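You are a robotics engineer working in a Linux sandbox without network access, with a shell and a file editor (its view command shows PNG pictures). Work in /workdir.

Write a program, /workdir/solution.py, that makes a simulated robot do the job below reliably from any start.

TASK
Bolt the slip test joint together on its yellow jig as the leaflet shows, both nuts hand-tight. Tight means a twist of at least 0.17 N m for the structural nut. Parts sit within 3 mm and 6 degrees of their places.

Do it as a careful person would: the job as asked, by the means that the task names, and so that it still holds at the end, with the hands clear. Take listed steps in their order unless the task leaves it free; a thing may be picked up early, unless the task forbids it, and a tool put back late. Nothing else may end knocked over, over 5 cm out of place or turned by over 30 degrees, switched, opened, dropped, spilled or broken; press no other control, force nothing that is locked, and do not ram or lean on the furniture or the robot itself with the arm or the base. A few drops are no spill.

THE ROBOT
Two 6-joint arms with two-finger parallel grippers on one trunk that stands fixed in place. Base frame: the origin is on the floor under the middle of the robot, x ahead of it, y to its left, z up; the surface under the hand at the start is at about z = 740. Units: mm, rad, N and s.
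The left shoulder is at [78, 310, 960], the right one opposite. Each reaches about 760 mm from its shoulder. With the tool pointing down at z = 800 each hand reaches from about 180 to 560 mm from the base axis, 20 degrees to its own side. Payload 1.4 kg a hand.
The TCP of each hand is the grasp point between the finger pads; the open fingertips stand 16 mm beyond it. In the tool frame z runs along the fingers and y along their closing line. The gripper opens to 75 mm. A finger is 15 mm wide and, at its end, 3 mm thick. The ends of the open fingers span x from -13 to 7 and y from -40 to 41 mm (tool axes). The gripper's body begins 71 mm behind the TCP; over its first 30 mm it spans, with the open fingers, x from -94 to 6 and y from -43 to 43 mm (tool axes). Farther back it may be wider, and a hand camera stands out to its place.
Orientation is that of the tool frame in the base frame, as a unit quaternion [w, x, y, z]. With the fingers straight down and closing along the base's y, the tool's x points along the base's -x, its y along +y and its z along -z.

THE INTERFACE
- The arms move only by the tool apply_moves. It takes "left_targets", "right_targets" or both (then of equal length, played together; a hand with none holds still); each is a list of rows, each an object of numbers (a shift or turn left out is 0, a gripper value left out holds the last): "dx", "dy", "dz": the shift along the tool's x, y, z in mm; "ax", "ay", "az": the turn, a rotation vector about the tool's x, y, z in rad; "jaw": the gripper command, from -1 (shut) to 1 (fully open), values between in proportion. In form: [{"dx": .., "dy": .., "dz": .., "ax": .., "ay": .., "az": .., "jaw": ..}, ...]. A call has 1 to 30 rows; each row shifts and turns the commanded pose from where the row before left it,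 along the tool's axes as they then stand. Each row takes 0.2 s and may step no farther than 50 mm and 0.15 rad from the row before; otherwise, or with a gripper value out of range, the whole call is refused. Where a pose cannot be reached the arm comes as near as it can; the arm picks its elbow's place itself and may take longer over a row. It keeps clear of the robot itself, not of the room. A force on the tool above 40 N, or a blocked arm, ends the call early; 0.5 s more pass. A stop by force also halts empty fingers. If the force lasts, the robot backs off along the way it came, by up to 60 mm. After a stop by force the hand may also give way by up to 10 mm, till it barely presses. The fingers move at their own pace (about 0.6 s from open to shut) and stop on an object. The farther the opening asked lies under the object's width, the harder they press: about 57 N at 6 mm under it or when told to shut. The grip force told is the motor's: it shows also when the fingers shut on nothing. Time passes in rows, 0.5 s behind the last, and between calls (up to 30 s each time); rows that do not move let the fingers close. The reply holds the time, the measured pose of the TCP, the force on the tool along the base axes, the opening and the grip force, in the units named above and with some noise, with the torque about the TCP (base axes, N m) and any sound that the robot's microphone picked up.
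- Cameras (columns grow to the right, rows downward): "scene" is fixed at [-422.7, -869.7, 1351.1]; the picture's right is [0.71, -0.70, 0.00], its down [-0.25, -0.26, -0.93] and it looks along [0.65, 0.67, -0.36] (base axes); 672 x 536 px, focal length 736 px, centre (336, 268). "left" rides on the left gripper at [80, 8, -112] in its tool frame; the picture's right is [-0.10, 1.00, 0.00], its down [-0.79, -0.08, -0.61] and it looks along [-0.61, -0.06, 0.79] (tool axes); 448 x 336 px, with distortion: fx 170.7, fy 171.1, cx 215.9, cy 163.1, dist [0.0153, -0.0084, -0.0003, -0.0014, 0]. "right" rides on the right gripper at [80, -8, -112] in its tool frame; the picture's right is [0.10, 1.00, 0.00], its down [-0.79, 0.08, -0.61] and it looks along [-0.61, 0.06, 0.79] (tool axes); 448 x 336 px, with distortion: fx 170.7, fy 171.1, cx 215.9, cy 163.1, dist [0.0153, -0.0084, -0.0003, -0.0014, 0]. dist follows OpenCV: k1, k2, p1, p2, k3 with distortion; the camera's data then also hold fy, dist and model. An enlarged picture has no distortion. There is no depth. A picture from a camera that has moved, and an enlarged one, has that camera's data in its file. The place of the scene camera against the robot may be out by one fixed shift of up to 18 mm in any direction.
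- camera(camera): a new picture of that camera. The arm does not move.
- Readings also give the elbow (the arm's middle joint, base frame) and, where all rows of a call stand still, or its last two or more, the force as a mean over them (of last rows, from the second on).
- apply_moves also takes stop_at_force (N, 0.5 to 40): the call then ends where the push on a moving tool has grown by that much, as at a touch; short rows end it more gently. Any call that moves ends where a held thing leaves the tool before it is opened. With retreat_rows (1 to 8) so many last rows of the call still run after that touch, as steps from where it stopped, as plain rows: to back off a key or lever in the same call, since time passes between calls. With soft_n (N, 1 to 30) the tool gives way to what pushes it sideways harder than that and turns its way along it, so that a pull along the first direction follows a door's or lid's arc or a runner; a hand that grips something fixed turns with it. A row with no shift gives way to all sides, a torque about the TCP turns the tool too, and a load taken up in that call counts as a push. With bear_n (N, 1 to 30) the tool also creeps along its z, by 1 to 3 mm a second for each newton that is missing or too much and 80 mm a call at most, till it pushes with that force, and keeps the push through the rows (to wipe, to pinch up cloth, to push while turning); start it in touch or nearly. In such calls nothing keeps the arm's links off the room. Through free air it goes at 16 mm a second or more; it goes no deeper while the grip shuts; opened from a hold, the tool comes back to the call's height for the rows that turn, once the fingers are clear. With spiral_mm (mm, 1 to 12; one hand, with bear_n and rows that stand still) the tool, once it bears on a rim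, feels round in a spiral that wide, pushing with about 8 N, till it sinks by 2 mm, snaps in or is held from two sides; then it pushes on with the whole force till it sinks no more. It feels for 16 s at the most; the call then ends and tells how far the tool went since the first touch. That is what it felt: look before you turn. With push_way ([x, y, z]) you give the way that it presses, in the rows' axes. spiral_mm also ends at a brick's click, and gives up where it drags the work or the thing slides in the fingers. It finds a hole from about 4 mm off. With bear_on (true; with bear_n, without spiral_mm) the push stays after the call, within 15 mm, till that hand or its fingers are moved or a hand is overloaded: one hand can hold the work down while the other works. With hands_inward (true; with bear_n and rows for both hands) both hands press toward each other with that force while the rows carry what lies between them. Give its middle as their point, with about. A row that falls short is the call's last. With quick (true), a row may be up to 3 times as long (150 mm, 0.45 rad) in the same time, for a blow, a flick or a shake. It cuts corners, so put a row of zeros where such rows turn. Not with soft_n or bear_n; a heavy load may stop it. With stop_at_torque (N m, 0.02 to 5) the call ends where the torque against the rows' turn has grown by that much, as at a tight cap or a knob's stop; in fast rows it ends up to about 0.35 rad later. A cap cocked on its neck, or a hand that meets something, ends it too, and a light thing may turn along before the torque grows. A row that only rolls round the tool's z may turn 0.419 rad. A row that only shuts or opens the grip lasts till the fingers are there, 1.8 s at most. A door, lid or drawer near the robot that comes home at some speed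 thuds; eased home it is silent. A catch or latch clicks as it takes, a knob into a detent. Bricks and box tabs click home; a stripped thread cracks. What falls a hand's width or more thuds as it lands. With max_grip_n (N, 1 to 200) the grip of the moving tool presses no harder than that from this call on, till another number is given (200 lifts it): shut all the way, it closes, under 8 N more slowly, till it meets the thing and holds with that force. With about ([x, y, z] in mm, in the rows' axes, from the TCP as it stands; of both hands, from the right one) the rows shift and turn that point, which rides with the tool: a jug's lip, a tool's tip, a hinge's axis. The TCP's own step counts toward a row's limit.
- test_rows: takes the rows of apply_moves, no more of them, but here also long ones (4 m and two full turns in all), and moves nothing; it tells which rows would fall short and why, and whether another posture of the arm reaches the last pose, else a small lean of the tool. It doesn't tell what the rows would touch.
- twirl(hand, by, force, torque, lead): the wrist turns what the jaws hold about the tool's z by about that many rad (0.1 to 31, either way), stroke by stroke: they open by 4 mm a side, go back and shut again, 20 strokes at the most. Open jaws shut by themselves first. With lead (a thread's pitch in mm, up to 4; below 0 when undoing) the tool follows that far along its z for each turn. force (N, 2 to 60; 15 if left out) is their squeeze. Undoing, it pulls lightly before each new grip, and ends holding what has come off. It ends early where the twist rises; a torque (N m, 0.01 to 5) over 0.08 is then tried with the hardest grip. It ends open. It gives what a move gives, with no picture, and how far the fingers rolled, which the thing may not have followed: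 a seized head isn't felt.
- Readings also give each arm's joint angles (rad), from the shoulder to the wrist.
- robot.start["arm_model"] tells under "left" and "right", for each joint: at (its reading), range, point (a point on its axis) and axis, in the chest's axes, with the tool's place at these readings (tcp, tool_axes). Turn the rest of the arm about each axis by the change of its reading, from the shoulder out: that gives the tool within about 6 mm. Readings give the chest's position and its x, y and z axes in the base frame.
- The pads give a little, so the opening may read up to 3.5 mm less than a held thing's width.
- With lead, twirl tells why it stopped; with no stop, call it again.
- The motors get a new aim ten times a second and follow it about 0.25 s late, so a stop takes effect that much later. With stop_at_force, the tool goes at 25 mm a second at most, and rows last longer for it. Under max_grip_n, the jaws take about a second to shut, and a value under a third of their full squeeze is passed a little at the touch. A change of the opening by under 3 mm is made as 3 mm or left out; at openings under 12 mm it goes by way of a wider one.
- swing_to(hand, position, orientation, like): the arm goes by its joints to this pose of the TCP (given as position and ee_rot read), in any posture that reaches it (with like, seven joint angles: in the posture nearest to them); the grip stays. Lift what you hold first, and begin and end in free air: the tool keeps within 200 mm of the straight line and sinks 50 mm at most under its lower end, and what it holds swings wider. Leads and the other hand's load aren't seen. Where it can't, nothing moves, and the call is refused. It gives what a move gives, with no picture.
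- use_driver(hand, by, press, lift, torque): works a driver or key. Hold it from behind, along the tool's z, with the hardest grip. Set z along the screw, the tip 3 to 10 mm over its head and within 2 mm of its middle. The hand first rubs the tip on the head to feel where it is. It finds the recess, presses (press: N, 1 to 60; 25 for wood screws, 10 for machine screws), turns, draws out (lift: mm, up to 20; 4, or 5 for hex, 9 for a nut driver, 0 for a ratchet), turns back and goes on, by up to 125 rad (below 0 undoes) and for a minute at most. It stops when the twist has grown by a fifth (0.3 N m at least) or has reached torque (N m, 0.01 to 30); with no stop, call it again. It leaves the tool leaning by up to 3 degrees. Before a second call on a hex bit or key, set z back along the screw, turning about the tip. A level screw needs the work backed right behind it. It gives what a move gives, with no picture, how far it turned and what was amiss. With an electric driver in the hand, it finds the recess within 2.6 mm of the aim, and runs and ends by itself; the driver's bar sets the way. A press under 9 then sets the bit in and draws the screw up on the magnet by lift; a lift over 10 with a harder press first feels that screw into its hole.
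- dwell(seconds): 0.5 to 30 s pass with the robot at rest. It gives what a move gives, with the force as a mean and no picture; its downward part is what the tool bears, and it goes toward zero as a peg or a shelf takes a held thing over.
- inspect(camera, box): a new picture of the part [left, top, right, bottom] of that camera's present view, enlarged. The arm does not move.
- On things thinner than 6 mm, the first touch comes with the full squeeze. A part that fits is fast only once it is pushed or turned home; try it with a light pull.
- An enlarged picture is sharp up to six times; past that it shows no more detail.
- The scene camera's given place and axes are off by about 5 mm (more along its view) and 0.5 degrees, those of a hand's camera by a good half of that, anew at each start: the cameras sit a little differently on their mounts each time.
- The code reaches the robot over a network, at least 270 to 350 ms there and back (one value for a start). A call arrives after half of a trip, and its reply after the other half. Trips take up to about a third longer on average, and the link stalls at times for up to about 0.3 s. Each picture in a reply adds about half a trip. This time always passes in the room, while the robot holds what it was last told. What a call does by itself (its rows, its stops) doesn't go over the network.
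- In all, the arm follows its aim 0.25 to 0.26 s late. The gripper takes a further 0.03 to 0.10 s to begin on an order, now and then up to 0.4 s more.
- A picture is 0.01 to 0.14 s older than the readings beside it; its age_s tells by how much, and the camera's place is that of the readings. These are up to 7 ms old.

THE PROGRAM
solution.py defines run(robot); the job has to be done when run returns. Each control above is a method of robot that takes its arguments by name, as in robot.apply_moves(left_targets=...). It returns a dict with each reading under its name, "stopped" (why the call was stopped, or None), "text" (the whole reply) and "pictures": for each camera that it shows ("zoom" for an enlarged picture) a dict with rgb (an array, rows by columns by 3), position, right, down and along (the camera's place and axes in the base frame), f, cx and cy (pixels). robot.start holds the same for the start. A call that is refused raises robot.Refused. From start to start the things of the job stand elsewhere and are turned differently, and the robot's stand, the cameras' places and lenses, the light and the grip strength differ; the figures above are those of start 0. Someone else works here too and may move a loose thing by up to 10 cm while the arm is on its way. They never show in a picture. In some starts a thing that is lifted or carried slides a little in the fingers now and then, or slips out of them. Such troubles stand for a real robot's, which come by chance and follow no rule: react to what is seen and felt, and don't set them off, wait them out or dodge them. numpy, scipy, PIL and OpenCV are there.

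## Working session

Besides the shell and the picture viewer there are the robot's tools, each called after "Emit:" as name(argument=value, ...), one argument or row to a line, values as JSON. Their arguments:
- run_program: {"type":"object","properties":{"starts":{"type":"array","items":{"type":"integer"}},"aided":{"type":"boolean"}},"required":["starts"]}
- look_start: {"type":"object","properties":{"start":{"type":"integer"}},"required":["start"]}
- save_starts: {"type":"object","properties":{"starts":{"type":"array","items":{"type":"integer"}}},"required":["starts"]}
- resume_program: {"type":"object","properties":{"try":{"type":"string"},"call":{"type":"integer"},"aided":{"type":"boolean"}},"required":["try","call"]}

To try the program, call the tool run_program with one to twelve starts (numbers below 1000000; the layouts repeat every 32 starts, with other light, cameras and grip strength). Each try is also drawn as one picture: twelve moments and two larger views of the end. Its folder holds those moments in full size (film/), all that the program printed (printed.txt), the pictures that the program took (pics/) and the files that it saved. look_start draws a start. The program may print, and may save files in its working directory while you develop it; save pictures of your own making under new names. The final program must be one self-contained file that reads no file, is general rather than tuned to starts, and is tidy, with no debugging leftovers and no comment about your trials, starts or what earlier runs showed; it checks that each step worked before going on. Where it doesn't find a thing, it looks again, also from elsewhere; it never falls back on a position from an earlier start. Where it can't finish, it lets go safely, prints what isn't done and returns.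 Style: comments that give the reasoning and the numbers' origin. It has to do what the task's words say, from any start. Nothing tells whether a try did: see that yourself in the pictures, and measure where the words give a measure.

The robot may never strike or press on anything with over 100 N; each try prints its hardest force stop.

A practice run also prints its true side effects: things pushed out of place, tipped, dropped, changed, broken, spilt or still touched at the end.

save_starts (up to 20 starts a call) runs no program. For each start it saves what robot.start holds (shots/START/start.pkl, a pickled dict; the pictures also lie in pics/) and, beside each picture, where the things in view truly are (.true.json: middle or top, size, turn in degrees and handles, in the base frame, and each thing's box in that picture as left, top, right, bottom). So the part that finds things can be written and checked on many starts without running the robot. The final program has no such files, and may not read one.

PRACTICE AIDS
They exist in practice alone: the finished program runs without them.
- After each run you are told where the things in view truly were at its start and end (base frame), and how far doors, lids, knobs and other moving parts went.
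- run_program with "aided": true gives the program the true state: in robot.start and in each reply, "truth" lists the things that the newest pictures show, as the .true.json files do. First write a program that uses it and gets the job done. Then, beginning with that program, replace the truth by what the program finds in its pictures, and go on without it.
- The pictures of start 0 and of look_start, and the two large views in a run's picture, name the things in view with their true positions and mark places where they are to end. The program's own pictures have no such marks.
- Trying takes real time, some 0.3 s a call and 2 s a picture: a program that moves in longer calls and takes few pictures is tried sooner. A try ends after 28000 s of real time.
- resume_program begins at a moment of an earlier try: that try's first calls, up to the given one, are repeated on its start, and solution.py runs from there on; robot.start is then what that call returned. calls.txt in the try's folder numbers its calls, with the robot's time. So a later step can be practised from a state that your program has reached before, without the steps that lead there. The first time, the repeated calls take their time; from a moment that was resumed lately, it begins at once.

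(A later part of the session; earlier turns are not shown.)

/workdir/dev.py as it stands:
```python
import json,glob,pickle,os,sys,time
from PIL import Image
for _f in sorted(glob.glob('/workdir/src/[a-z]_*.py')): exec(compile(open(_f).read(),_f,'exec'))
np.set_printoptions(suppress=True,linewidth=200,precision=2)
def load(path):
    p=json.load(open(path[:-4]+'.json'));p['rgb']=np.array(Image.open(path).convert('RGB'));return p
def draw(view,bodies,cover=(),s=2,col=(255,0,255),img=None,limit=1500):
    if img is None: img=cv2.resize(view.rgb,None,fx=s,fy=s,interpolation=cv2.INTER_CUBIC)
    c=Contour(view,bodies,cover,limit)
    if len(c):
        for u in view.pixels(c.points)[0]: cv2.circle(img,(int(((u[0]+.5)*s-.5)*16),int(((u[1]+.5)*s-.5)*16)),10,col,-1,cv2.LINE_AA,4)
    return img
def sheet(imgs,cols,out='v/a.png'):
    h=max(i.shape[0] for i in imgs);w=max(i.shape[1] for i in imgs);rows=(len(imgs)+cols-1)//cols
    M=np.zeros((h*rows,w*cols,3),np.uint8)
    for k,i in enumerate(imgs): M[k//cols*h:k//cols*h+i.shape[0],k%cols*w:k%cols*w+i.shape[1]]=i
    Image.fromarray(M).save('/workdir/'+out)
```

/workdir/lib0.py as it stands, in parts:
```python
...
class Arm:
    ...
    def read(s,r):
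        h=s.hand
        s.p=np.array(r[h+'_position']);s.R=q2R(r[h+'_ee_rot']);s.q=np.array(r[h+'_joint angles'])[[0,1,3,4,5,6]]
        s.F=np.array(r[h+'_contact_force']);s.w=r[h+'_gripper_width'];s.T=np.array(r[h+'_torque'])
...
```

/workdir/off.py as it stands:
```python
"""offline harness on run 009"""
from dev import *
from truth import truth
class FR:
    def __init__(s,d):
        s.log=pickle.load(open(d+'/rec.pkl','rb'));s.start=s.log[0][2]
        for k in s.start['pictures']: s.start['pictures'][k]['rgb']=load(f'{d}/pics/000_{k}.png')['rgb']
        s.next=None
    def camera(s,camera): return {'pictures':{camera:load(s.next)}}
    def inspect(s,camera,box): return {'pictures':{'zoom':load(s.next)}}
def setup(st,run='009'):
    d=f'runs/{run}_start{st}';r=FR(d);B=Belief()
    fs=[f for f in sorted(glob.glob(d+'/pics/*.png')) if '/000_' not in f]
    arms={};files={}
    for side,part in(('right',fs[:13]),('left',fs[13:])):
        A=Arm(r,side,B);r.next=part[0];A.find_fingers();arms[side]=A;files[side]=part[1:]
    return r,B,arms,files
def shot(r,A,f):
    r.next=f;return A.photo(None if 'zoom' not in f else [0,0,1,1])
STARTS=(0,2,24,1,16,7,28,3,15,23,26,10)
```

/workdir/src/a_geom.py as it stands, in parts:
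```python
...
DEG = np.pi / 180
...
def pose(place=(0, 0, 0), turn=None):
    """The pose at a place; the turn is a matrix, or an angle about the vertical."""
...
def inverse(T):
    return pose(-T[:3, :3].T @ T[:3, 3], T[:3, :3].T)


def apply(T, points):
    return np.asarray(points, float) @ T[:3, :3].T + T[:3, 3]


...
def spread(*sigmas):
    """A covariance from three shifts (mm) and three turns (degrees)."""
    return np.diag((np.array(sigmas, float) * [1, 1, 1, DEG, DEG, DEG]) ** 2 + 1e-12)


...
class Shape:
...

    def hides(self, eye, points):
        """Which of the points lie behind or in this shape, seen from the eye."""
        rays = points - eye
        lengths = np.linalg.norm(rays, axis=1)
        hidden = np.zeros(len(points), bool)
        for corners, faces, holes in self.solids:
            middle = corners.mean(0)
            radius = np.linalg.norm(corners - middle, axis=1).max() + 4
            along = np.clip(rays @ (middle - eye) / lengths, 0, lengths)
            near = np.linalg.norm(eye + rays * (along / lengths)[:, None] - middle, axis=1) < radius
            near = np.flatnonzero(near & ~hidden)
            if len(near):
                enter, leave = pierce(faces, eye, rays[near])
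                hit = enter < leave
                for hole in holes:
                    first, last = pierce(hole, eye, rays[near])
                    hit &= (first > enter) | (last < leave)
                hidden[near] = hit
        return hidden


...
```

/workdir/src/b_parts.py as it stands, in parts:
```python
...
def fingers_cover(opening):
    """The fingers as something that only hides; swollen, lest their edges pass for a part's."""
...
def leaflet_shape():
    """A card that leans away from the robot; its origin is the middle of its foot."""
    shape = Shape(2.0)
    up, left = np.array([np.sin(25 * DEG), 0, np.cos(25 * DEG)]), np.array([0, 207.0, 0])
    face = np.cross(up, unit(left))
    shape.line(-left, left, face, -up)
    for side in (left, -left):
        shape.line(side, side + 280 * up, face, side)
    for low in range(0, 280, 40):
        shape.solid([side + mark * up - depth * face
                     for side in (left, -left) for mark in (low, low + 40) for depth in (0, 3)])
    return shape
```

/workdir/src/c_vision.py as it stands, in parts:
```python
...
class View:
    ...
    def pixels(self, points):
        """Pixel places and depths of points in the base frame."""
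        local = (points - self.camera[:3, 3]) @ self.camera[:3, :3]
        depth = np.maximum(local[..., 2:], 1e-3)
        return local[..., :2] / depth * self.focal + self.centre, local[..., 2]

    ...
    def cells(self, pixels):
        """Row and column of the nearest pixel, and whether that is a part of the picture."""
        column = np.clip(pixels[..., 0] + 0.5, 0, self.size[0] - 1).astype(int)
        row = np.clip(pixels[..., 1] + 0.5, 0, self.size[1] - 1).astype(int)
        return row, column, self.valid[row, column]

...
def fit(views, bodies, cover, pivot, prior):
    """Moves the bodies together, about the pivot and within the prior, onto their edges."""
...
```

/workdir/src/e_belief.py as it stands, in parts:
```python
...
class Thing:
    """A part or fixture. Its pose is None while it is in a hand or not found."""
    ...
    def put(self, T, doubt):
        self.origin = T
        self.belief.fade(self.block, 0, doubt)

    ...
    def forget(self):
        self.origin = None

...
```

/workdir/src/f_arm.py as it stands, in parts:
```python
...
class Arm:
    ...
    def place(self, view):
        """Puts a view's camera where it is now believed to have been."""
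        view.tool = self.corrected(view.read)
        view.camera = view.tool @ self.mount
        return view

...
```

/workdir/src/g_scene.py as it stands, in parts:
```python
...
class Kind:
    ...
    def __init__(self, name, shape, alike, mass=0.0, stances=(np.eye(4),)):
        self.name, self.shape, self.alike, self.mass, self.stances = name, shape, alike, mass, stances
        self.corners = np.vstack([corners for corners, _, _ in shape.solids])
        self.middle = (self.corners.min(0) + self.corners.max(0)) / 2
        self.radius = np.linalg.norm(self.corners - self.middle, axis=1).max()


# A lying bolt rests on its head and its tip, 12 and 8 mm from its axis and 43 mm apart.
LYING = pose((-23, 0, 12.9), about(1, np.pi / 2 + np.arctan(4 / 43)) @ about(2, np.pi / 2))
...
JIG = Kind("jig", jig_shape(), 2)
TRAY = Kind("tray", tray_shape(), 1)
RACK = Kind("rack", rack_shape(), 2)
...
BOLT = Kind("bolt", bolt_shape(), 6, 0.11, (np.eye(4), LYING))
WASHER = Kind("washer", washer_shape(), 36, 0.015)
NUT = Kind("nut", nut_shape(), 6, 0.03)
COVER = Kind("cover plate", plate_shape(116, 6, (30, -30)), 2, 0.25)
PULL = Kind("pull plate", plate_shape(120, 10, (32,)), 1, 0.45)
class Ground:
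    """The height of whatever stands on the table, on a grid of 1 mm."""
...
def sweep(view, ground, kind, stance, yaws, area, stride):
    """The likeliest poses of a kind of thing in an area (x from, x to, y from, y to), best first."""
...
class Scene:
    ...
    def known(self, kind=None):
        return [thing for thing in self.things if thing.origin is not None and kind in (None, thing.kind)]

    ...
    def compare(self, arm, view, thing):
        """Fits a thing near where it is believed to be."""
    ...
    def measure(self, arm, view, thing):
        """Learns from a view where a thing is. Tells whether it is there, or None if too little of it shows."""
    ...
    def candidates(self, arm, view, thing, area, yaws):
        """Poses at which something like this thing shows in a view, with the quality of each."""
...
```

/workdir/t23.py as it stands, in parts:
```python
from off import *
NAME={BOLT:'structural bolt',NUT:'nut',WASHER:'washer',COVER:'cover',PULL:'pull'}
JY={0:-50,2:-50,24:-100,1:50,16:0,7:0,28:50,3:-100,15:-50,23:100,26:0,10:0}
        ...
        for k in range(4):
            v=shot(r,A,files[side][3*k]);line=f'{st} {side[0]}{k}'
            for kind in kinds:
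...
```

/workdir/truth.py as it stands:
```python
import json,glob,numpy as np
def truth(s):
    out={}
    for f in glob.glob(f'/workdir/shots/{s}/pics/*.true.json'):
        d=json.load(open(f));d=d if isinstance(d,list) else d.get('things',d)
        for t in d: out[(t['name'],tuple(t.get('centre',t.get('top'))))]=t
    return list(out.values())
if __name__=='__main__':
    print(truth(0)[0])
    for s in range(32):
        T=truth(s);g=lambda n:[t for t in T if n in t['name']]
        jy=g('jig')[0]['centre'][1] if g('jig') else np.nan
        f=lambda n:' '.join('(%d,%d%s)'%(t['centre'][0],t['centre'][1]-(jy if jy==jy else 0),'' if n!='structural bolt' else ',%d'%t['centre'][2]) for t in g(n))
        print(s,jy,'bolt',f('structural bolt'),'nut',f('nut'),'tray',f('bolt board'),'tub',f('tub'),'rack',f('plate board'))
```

```bash
cd /workdir && cat > t25.py <<'E'
from off import *
out=[]
for st in (1,7):
    r,B,arms,files=setup(st);S=Scene(B)
    things={k:Thing(B,k) for k in (JIG,TRAY,RACK)};S.things=list(things.values())
    for side,kinds in(('right',(JIG,TRAY)),('left',(JIG,RACK))):
        A=arms[side]
        for k in range(4):
            v=shot(r,A,files[side][3*k]);line=f'{st} {side[0]}{k}'
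            for kind in kinds:
                th=things[kind]
                if th.origin is None:
                    area={JIG:(460,640,-180,180),TRAY:(460,640,-440,-80),RACK:(460,640,90,450)}[kind]
                    c=S.candidates(A,v,th,area,np.arange(-20,21,5)*DEG);th.put(c[0][1],spread(12,12,.3,.05,.05,5))
                res=S.compare(A,v,th);H,P,step,C=res.lesson
                line+=f' |{kind.name} {res.quality:.2f} chi {np.sqrt(step@np.linalg.solve(P,step)):.1f} step {(step/[1,1,1,DEG,DEG,DEG]).round(1)}';S.measure(A,v,th)
            print(line)
            if side=='left' and k<3: out.append(draw(v,[t.body for t in S.known()],s=1.4))
sheet(out,3)
E
python t25.py
```

```text
1 r0 |jig 0.75 chi 0.3 step [-0.1  0.1 -0.   0.2  0.3  0.2] |tray 0.76 chi 1.3 step [-0.2 -0.2 -0.6 -0.   0.6 -0. ]
1 r1 |jig 0.71 chi 2.1 step [-1.8  3.3  2.4  0.3  0.1 -0. ] |tray 0.80 chi 1.7 step [-0.1  0.5 -1.9  0.2  0.2 -0.1]
1 r2 |jig 0.75 chi 1.1 step [ 2.  -1.   1.1 -0.1 -0.4 -0.2] |tray 0.79 chi 1.0 step [ 0.1  0.2 -1.   0.1  0.  -0.1]
1 r3 |jig 0.75 chi 1.3 step [ 0.4 -1.   1.7 -0.1 -0.3  0. ] |tray 0.74 chi 1.8 step [-0.4  0.8  0.4 -0.3  0.  -0. ]
1 l0 |jig 0.68 chi 1.4 step [-2.6  8.3  5.2  0.7 -1.   0.2] |rack 0.66 chi 0.6 step [ 0.   0.4 -0.7 -0.1  0.3  0.1]
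1 l1 |jig 0.63 chi 1.7 step [ 2.5 -1.   4.  -0.4 -0.3  0.2] |rack 0.61 chi 2.5 step [ 0.1  0.4 -2.7 -0.2  0.1  0.5]
1 l2 |jig 0.67 chi 1.4 step [ 0.5 -1.3  2.  -0.1 -0.4 -0.1] |rack 0.73 chi 2.5 step [ 0.2  0.3 -2.4 -0.2  0.1  0.2]
1 l3 |jig 0.68 chi 1.7 step [ 1.1  1.4  0.7  0.2 -0.3  0. ] |rack 0.63 chi 0.6 step [ 0.  -0.2  0.2  0.1  0.1 -0.1]
7 r0 |jig 0.67 chi 0.7 step [ 0.6  0.2 -0.5  0.4 -0.4  0.3] |tray 0.69 chi 0.6 step [ 0.4 -0.1 -0.3  0.  -0.3  0.1]
7 r1 |jig 0.65 chi 3.2 step [ 8.5 -6.5  0.8 -0.2 -0.6  0.3] |tray 0.59 chi 2.8 step [-0.4  0.2  3.3 -0.2 -0.5  0.1]
7 r2 |jig 0.67 chi 2.4 step [-1.8 -3.1 -2.3 -0.3  0.3  0.6] |tray 0.55 chi 5.7 step [-2.3  1.9  4.4 -0.3 -0.1 -0.2]
7 r3 |jig 0.65 chi 3.4 step [ 1.3  4.4 -2.1  0.5  0.1  0.1] |tray 0.61 chi 5.0 step [-0.1 -2.8  0.5  0.5  0.1  0. ]
7 l0 |jig 0.76 chi 2.6 step [  9.4  -0.9 -13.9  -1.5   1.4   2.1] |rack 0.63 chi 1.6 step [12.1 -1.4  1.3  0.2 -0.7 -0.1]
7 l1 |jig 0.71 chi 3.8 step [-5.5  1.  -8.4  0.4  0.8 -0. ] |rack 0.46 chi 1.3 step [ 1.3 -1.  -0.5 -0.  -0.1  0. ]
7 l2 |jig 0.73 chi 3.2 step [ 4.4  3.  -0.7 -0.   0.3  0.4] |rack 0.41 chi 1.0 step [-0.1  0.5  0.9  0.1 -0.1  0.1]
7 l3 |jig 0.75 chi 2.5 step [ 0.5 -2.   1.2 -0.5  0.4  0.1] |rack 0.40 chi 2.6 step [-0.1  1.9  1.3  0.  -0.1  0.2]
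```

View /workdir/v/a.png

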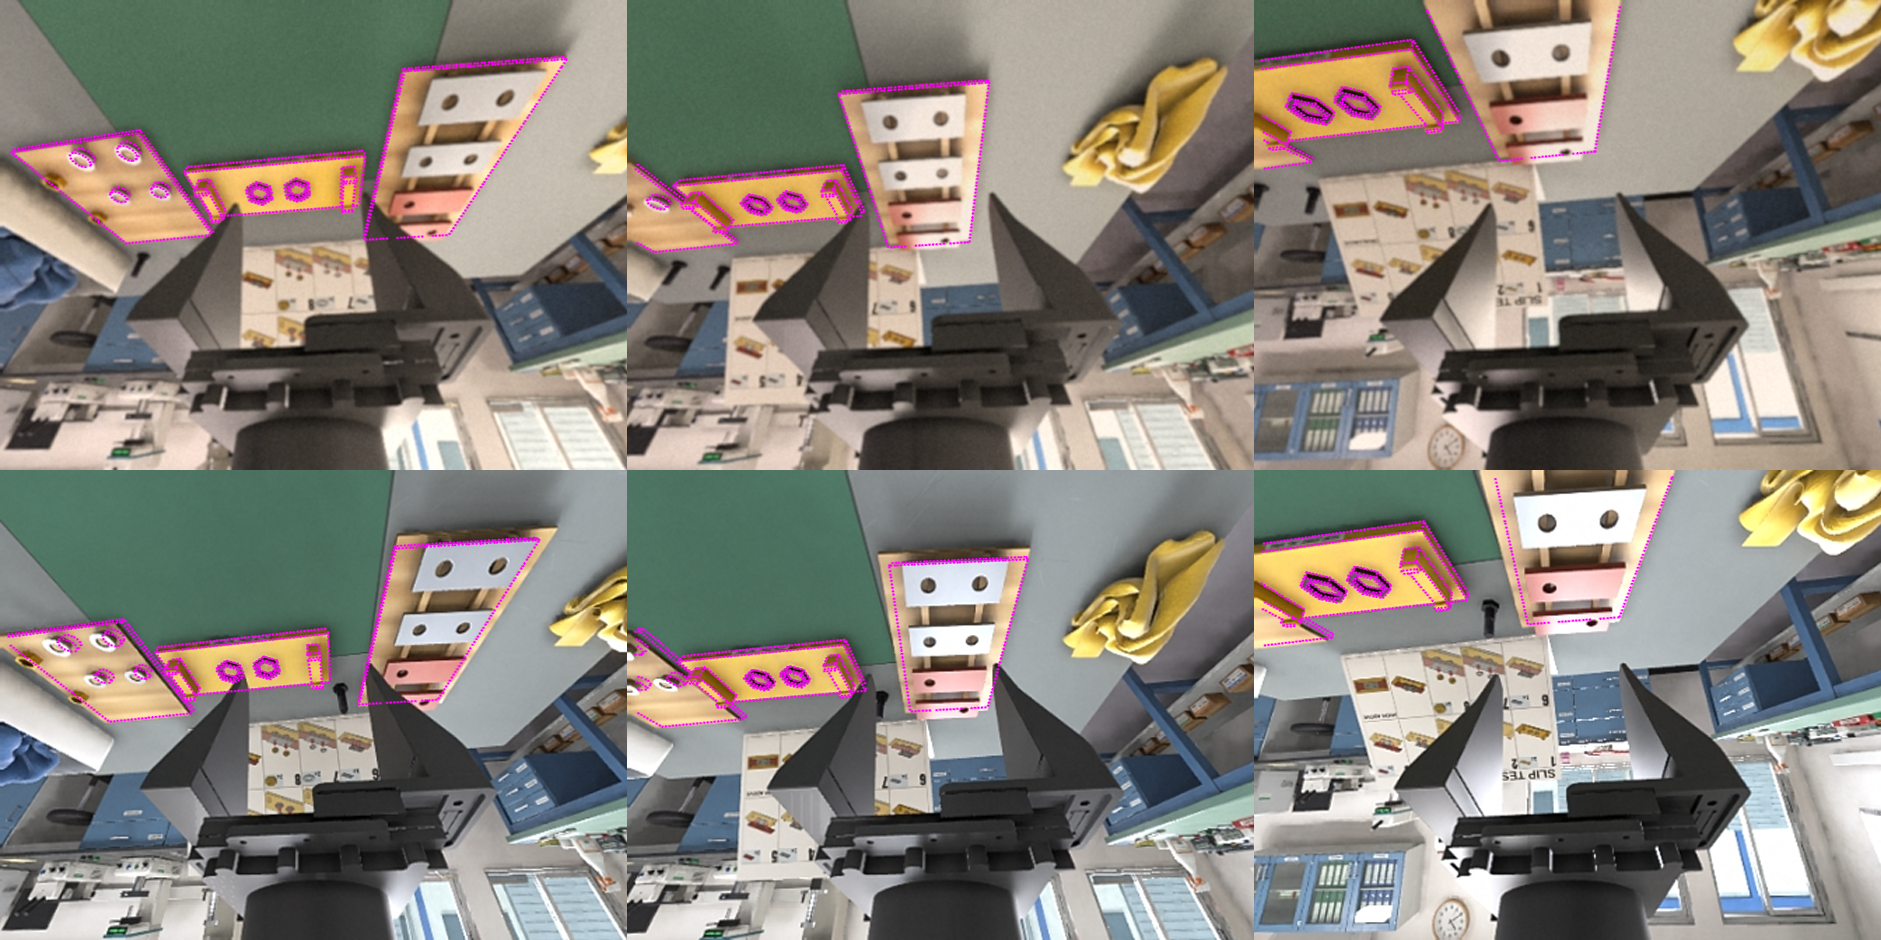

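```bash
cd /workdir && python - <<'E'
from off import *
for st in STARTS:
    r,B,arms,files=setup(st);line=''
    for side in('right','left'):
        p=load(files[side][0]);A=arms[side]
        line+=f" {p['f']:.1f} {p['fy']:.1f} {p['cx']:.1f} {p['cy']:.1f} {p.get('model')} {np.round(p['dist'],3)} {(A.mount-A.stated_mount)[:3,3].round(1)} |"
    print(st,line)
E
```

```text
0  170.7 171.1 215.9 163.1 radial [ 0.01 -0.01 -0.   -0.    0.  ] [-0.5 -0.7  1.1] | 170.7 171.1 215.9 163.1 radial [ 0.01 -0.01 -0.   -0.    0.  ] [-2.4  0.   2.3] |
2  170.7 171.1 215.9 163.1 radial [ 0.01 -0.01 -0.   -0.    0.  ] [ 0.1 -1.2  4.4] | 170.7 171.1 215.9 163.1 radial [ 0.01 -0.01 -0.   -0.    0.  ] [ 1.4  1.7 -6.8] |
24  170.7 171.1 215.9 163.1 radial [ 0.01 -0.01 -0.   -0.    0.  ] [ 1.1 -0.5 -1.3] | 170.7 171.1 215.9 163.1 radial [ 0.01 -0.01 -0.   -0.    0.  ] [-1.5  0.2  4.6] |
1  170.7 171.1 215.9 163.1 radial [ 0.01 -0.01 -0.   -0.    0.  ] [ 3.1 -2.3 -3.3] | 170.7 171.1 215.9 163.1 radial [ 0.01 -0.01 -0.   -0.    0.  ] [-0.9  2.3  1.8] |
16  170.7 171.1 215.9 163.1 radial [ 0.01 -0.01 -0.   -0.    0.  ] [-2.5  0.5  2. ] | 170.7 171.1 215.9 163.1 radial [ 0.01 -0.01 -0.   -0.    0.  ] [ 2.3 -1.4 -3.8] |
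7  170.7 171.1 215.9 163.1 radial [ 0.01 -0.01 -0.   -0.    0.  ] [ 4.4 -1.4 -3.4] | 170.7 171.1 215.9 163.1 radial [ 0.01 -0.01 -0.   -0.    0.  ] [ 0.8 -1.2 -1.3] |
28  170.7 171.1 215.9 163.1 radial [ 0.01 -0.01 -0.   -0.    0.  ] [-2.3  4.   4.6] | 170.7 171.1 215.9 163.1 radial [ 0.01 -0.01 -0.   -0.    0.  ] [-1.9 -1.9  0.3] |
3  170.7 171.1 215.9 163.1 radial [ 0.01 -0.01 -0.   -0.    0.  ] [ 1.9 -1.7  3.4] | 170.7 171.1 215.9 163.1 radial [ 0.01 -0.01 -0.   -0.    0.  ] [-0.1  5.8 -0.1] |
15  170.7 171.1 215.9 163.1 radial [ 0.01 -0.01 -0.   -0.    0.  ] [-5.2 -1.5  3.9] | 170.7 171.1 215.9 163.1 radial [ 0.01 -0.01 -0.   -0.    0.  ] [-2.6 -1.1  5.4] |
23  170.7 171.1 215.9 163.1 radial [ 0.01 -0.01 -0.   -0.    0.  ] [-2.7 -0.3 -1.1] | 170.7 171.1 215.9 163.1 radial [ 0.01 -0.01 -0.   -0.    0.  ] [ 1.2  2.8 -3.3] |
26  170.7 171.1 215.9 163.1 radial [ 0.01 -0.01 -0.   -0.    0.  ] [ 5.1  2.  -1.6] | 170.7 171.1 215.9 163.1 radial [ 0.01 -0.01 -0.   -0.    0.  ] [-0.1  0.1 -3.1] |
10  170.7 171.1 215.9 163.1 radial [ 0.01 -0.01 -0.   -0.    0.  ] [-2.4  1.   1.2] | 170.7 171.1 215.9 163.1 radial [ 0.01 -0.01 -0.   -0.    0.  ] [ 2.5 -0.4  0.6] |
```

```bash
cd /workdir && cat > t26.py <<'E'
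from off import *
for st in (7,1,16):
    r,B,arms,files=setup(st);TR=truth(st);print(st,r.start['chest position'],[(t['name'],t['centre'],t['yaw']) for t in TR if 'board' in t['name'] or 'jig' in t['name']])
    A=arms['left']
    for k in (0,3):
      for tile in (0,1,2):
        v=shot(r,A,files['left'][3*k+tile]);f0=v.focal.copy()
        if tile==0: c=sweep(v,Ground([]),JIG,np.eye(4),np.arange(-15,16,5)*DEG,(460,640,-90,150),7);J0=c[0][1]
        cov=[(fingers_cover(75),v.tool)];line=f'  {k} {tile}'
        res=fit([v],[(JIG.shape,J0)],cov,J0[:3,3],spread(8,8,12,2,2,3));J=res.motion@J0
        if res.count<200: continue
        for sc in (.94,.97,1,1.03,1.06):
            v.focal=f0*sc;res=fit([v],[(JIG.shape,J)],cov,J[:3,3],spread(8,8,12,2,2,3));P=res.motion@J
            line+=f' | {sc} q{res.quality:.3f} z{P[2,3]:.0f}'
        print(line,res.count)
E
python t26.py
```

```text
7 [-0.1, -0.0, 960.0] [('plate board', [547.0, 282.0, 749.0], -94.0)]
  0 0 | 0.94 q0.743 z753 | 0.97 q0.766 z746 | 1 q0.768 z739 | 1.03 q0.760 z733 | 1.06 q0.759 z726 362
  0 1 | 0.94 q0.809 z754 | 0.97 q0.814 z748 | 1 q0.828 z742 | 1.03 q0.825 z736 | 1.06 q0.827 z729 515
  3 0 | 0.94 q0.737 z745 | 0.97 q0.755 z743 | 1 q0.768 z742 | 1.03 q0.758 z740 | 1.06 q0.739 z738 608
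  3 1 | 0.94 q0.760 z743 | 0.97 q0.807 z743 | 1 q0.807 z742 | 1.03 q0.803 z742 | 1.06 q0.754 z742 642
  3 2 | 0.94 q0.805 z740 | 0.97 q0.823 z741 | 1 q0.838 z742 | 1.03 q0.841 z743 | 1.06 q0.839 z743 370
1 [-0.1, 0.1, 960.0] [('plate board', [555.0, 293.0, 749.0], -92.0), ('slip joint jig', [550.0, 50.0, 762.0], -90.0)]
  0 0 | 0.94 q0.681 z750 | 0.97 q0.680 z743 | 1 q0.684 z737 | 1.03 q0.685 z731 | 1.06 q0.673 z724 403
  0 1 | 0.94 q0.751 z748 | 0.97 q0.750 z743 | 1 q0.758 z737 | 1.03 q0.756 z730 | 1.06 q0.763 z725 516
  0 2 | 0.94 q0.732 z749 | 0.97 q0.749 z743 | 1 q0.753 z737 | 1.03 q0.749 z732 | 1.06 q0.752 z726 303
  3 0 | 0.94 q0.660 z741 | 0.97 q0.678 z739 | 1 q0.681 z737 | 1.03 q0.664 z735 | 1.06 q0.652 z733 620
  3 1 | 0.94 q0.681 z738 | 0.97 q0.727 z737 | 1 q0.732 z737 | 1.03 q0.712 z736 | 1.06 q0.669 z736 645
  3 2 | 0.94 q0.672 z735 | 0.97 q0.692 z736 | 1 q0.708 z737 | 1.03 q0.710 z738 | 1.06 q0.713 z739 380
16 [0.0, -0.1, 960.1] [('plate board', [551.0, 276.0, 749.0], -90.0), ('slip joint jig', [550.0, 0.0, 762.0], -90.0)]
  0 0 | 0.94 q0.717 z777 | 0.97 q0.719 z770 | 1 q0.715 z763 | 1.03 q0.722 z757 | 1.06 q0.709 z750 360
  0 1 | 0.94 q0.880 z776 | 0.97 q0.876 z770 | 1 q0.878 z764 | 1.03 q0.885 z758 | 1.06 q0.872 z752 316
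  3 0 | 0.94 q0.716 z768 | 0.97 q0.745 z766 | 1 q0.743 z764 | 1.03 q0.746 z762 | 1.06 q0.739 z760 584
  3 1 | 0.94 q0.750 z766 | 0.97 q0.790 z765 | 1 q0.799 z765 | 1.03 q0.780 z764 | 1.06 q0.749 z763 646
  3 2 | 0.94 q0.670 z753 | 0.97 q0.752 z764 | 1 q0.645 z745 | 1.03 q0.653 z744 | 1.06 q0.637 z744 303
```

```bash
cd /workdir && python - <<'E'
p='/workdir/src/b_parts.py';s=open(p).read()
s=s.replace("np.array([np.sin(25 * DEG), 0, np.cos(25 * DEG)]), np.array([0, 207.0, 0])","np.array([np.sin(26 * DEG), 0, np.cos(26 * DEG)]), np.array([0, 210.0, 0])")
open(p,'w').write(s)
p='/workdir/src/a_geom.py';s=open(p).read()
s=s.replace('''    def hides(self, eye, points):''','''    def contains(self, points, depth=0.0):
        """Which of the points lie at least so deep in this shape."""
        inside = np.zeros(len(points), bool)
        for _, faces, holes in self.solids:
            here = (points @ faces[:, :3].T + faces[:, 3]).max(1) < -depth
            for hole in holes:
                here &= (points @ hole[:, :3].T + hole[:, 3]).max(1) > depth
            inside |= here
        return inside

    def hides(self, eye, points):''')
open(p,'w').write(s)
p='/workdir/src/g_scene.py';s=open(p).read()
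s=s.replace('''        self.radius = np.linalg.norm(self.corners - self.middle, axis=1).max()
''','''        self.radius = np.linalg.norm(self.corners - self.middle, axis=1).max()
        spots = np.random.default_rng(0).uniform(self.corners.min(0), self.corners.max(0), (600, 3))
        self.spots = spots[shape.contains(spots, 1.2)][:24]
''')
open(p,'w').write(s)
E
cat > t27.py <<'E'
from off import *
NAME={BOLT:'structural bolt',NUT:'nut',WASHER:'washer',COVER:'cover',PULL:'pull'}
JY={0:-50,2:-50,24:-100,1:50,16:0,7:0,28:50,3:-100,15:-50,23:100,26:0,10:0}
rows=[]
for st in map(int,sys.argv[1:]):
    r,B,arms,files=setup(st);S=Scene(B);TR=truth(st)
    things={k:Thing(B,k) for k in (JIG,TRAY,RACK,BOLT,NUT,WASHER,COVER,PULL)};S.things=list(things.values())
    for side,kinds,parts in(('right',(JIG,TRAY),(BOLT,NUT,WASHER)),('left',(JIG,RACK),(COVER,PULL))):
        A=arms[side]
        for k in range(4):
            v=shot(r,A,files[side][3*k]);line=f'{st} {side[0]}{k}'
            for kind in kinds:
                th=things[kind]
                if th.origin is None:
                    area={JIG:(460,640,-180,180),TRAY:(460,640,-440,-80),RACK:(460,640,90,450)}[kind]
                    c=sweep(A.place(v),Ground([]),kind,np.eye(4),np.arange(-20,21,5)*DEG,area,7);th.put(c[0][1],spread(12,12,.3,.05,.05,5))
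                res=S.compare(A,v,th);H,P,step,C=res.lesson
                line+=f' |{kind.name} {res.quality:.2f} chi {np.sqrt(step@np.linalg.solve(P,step)):.1f}';S.measure(A,v,th)
            print(line,flush=True)
            to=things[JIG].pose@inverse(pose([550,JY[st],740]))
            for tile in(1,2):
                v=shot(r,A,files[side][3*k+tile])
                for th in S.known(): S.measure(A,v,th)
                for kind in parts:
                  for t in TR:
                    if NAME[kind] in t['name'] and t['tilt']==0:
                        best=None
                        for fl in ((0,np.pi) if kind is PULL else (0,)):
                            things[kind].put(to@pose([*t['centre'][:2],t['foot_top_z'][0]],(t['yaw']+90)*DEG+fl),spread(3,3,.5,.1,.1,3));res=S.compare(A,v,things[kind])
                            if best is None or res.quality>best[0].quality: best=res,res.motion@things[kind].pose
                        things[kind].forget();res,P=best
                        row,col,ok=v.cells(v.pixels(apply(P,kind.spots))[0])
                        if ok.all() and res.count>30 and res.quality>.5: rows.append((st,kind.name,res.quality,res.count,v.rgb[row,col].astype(float),res.lesson[2]))
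    pickle.dump([r_ for r_ in rows if r_[0]==st],open(f'/tmp/col{st}.pkl','wb'))
E
(OMP_NUM_THREADS=1 timeout 560 python t27.py 0 2 24 3 15 23 > /tmp/o1 2>&1 &  OMP_NUM_THREADS=1 timeout 560 python t27.py 1 16 7 28 26 10 > /tmp/o2 2>&1; wait); cat /tmp/o1 /tmp/o2 | awk '{ if ($4<0.55 || $6>3.5 || $8<0.55 || $10>3.5) print}' | cut -c1-200
python - <<'E'
import pickle,glob,numpy as np
rows=[r for f in glob.glob('/tmp/col*.pkl') for r in pickle.load(open(f,'rb'))]
for k in('bolt','nut','washer','cover plate','pull plate'):
    R=[r for r in rows if r[1]==k];f=[]
    for r in R:
        c=r[4];s=c.sum(1)+60;f.append([np.median(c.max(1)),np.median((c[:,0]-c[:,1])/s),np.median((c[:,1]-c[:,2])/s),r[2],r[3]])
    print(k,len(R));print(np.percentile(f,[0,5,50,95,100],axis=0).T.round(2))
E
```

```text
0 r1 |jig 0.77 chi 5.5 |tray 0.78 chi 2.0
23 l1 |jig 0.72 chi 2.1 |rack 0.54 chi 1.4
16 l1 |jig 0.70 chi 3.6 |rack 0.68 chi 1.7
bolt 40
[[ 1.850e+01  1.948e+01  2.775e+01  5.510e+01  1.005e+02]
 [ 0.000e+00  0.000e+00  1.000e-02  3.000e-02  5.000e-02]
 [-3.000e-02 -3.000e-02 -0.000e+00  2.000e-02  2.000e-02]
 [ 5.400e-01  6.200e-01  7.200e-01  8.100e-01  8.800e-01]
 [ 8.300e+01  8.685e+01  1.190e+02  2.016e+02  2.350e+02]]
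nut 71
[[9.600e+01 1.065e+02 1.425e+02 1.880e+02 2.140e+02]
 [3.000e-02 5.000e-02 1.400e-01 1.700e-01 1.900e-01]
 [8.000e-02 1.000e-01 2.300e-01 2.600e-01 2.700e-01]
 [6.100e-01 6.600e-01 7.900e-01 8.400e-01 8.800e-01]
 [4.400e+01 7.550e+01 1.030e+02 1.585e+02 1.720e+02]]
washer 117
[[ 1.400e+02  1.767e+02  2.450e+02  2.550e+02  2.550e+02]
 [-1.000e-02 -1.000e-02  0.000e+00  2.000e-02  3.000e-02]
 [-2.000e-02 -2.000e-02  0.000e+00  1.000e-02  2.000e-02]
 [ 7.600e-01  7.800e-01  8.500e-01  9.000e-01  9.100e-01]
 [ 7.100e+01  8.000e+01  1.060e+02  1.602e+02  1.830e+02]]
cover plate 28
[[ 1.1600e+02  1.2568e+02  2.0225e+02  2.5500e+02  2.5500e+02]
 [-3.0000e-02 -2.0000e-02  0.0000e+00  2.0000e-02  2.0000e-02]
 [-2.0000e-02 -2.0000e-02 -0.0000e+00  1.0000e-02  1.0000e-02]
 [ 6.9000e-01  7.3000e-01  8.4000e-01  9.1000e-01  9.1000e-01]
 [ 2.6300e+02  2.6705e+02  3.3600e+02  4.2615e+02  4.6400e+02]]
pull plate 24
[[1.5700e+02 1.6582e+02 2.2625e+02 2.5500e+02 2.5500e+02]
 [1.0000e-02 5.0000e-02 1.4000e-01 2.0000e-01 2.0000e-01]
 [1.0000e-02 1.0000e-02 2.0000e-02 4.0000e-02 4.0000e-02]
 [7.6000e-01 7.7000e-01 8.7000e-01 9.2000e-01 9.3000e-01]
 [2.1800e+02 2.2030e+02 2.6400e+02 3.2110e+02 3.2600e+02]]
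```

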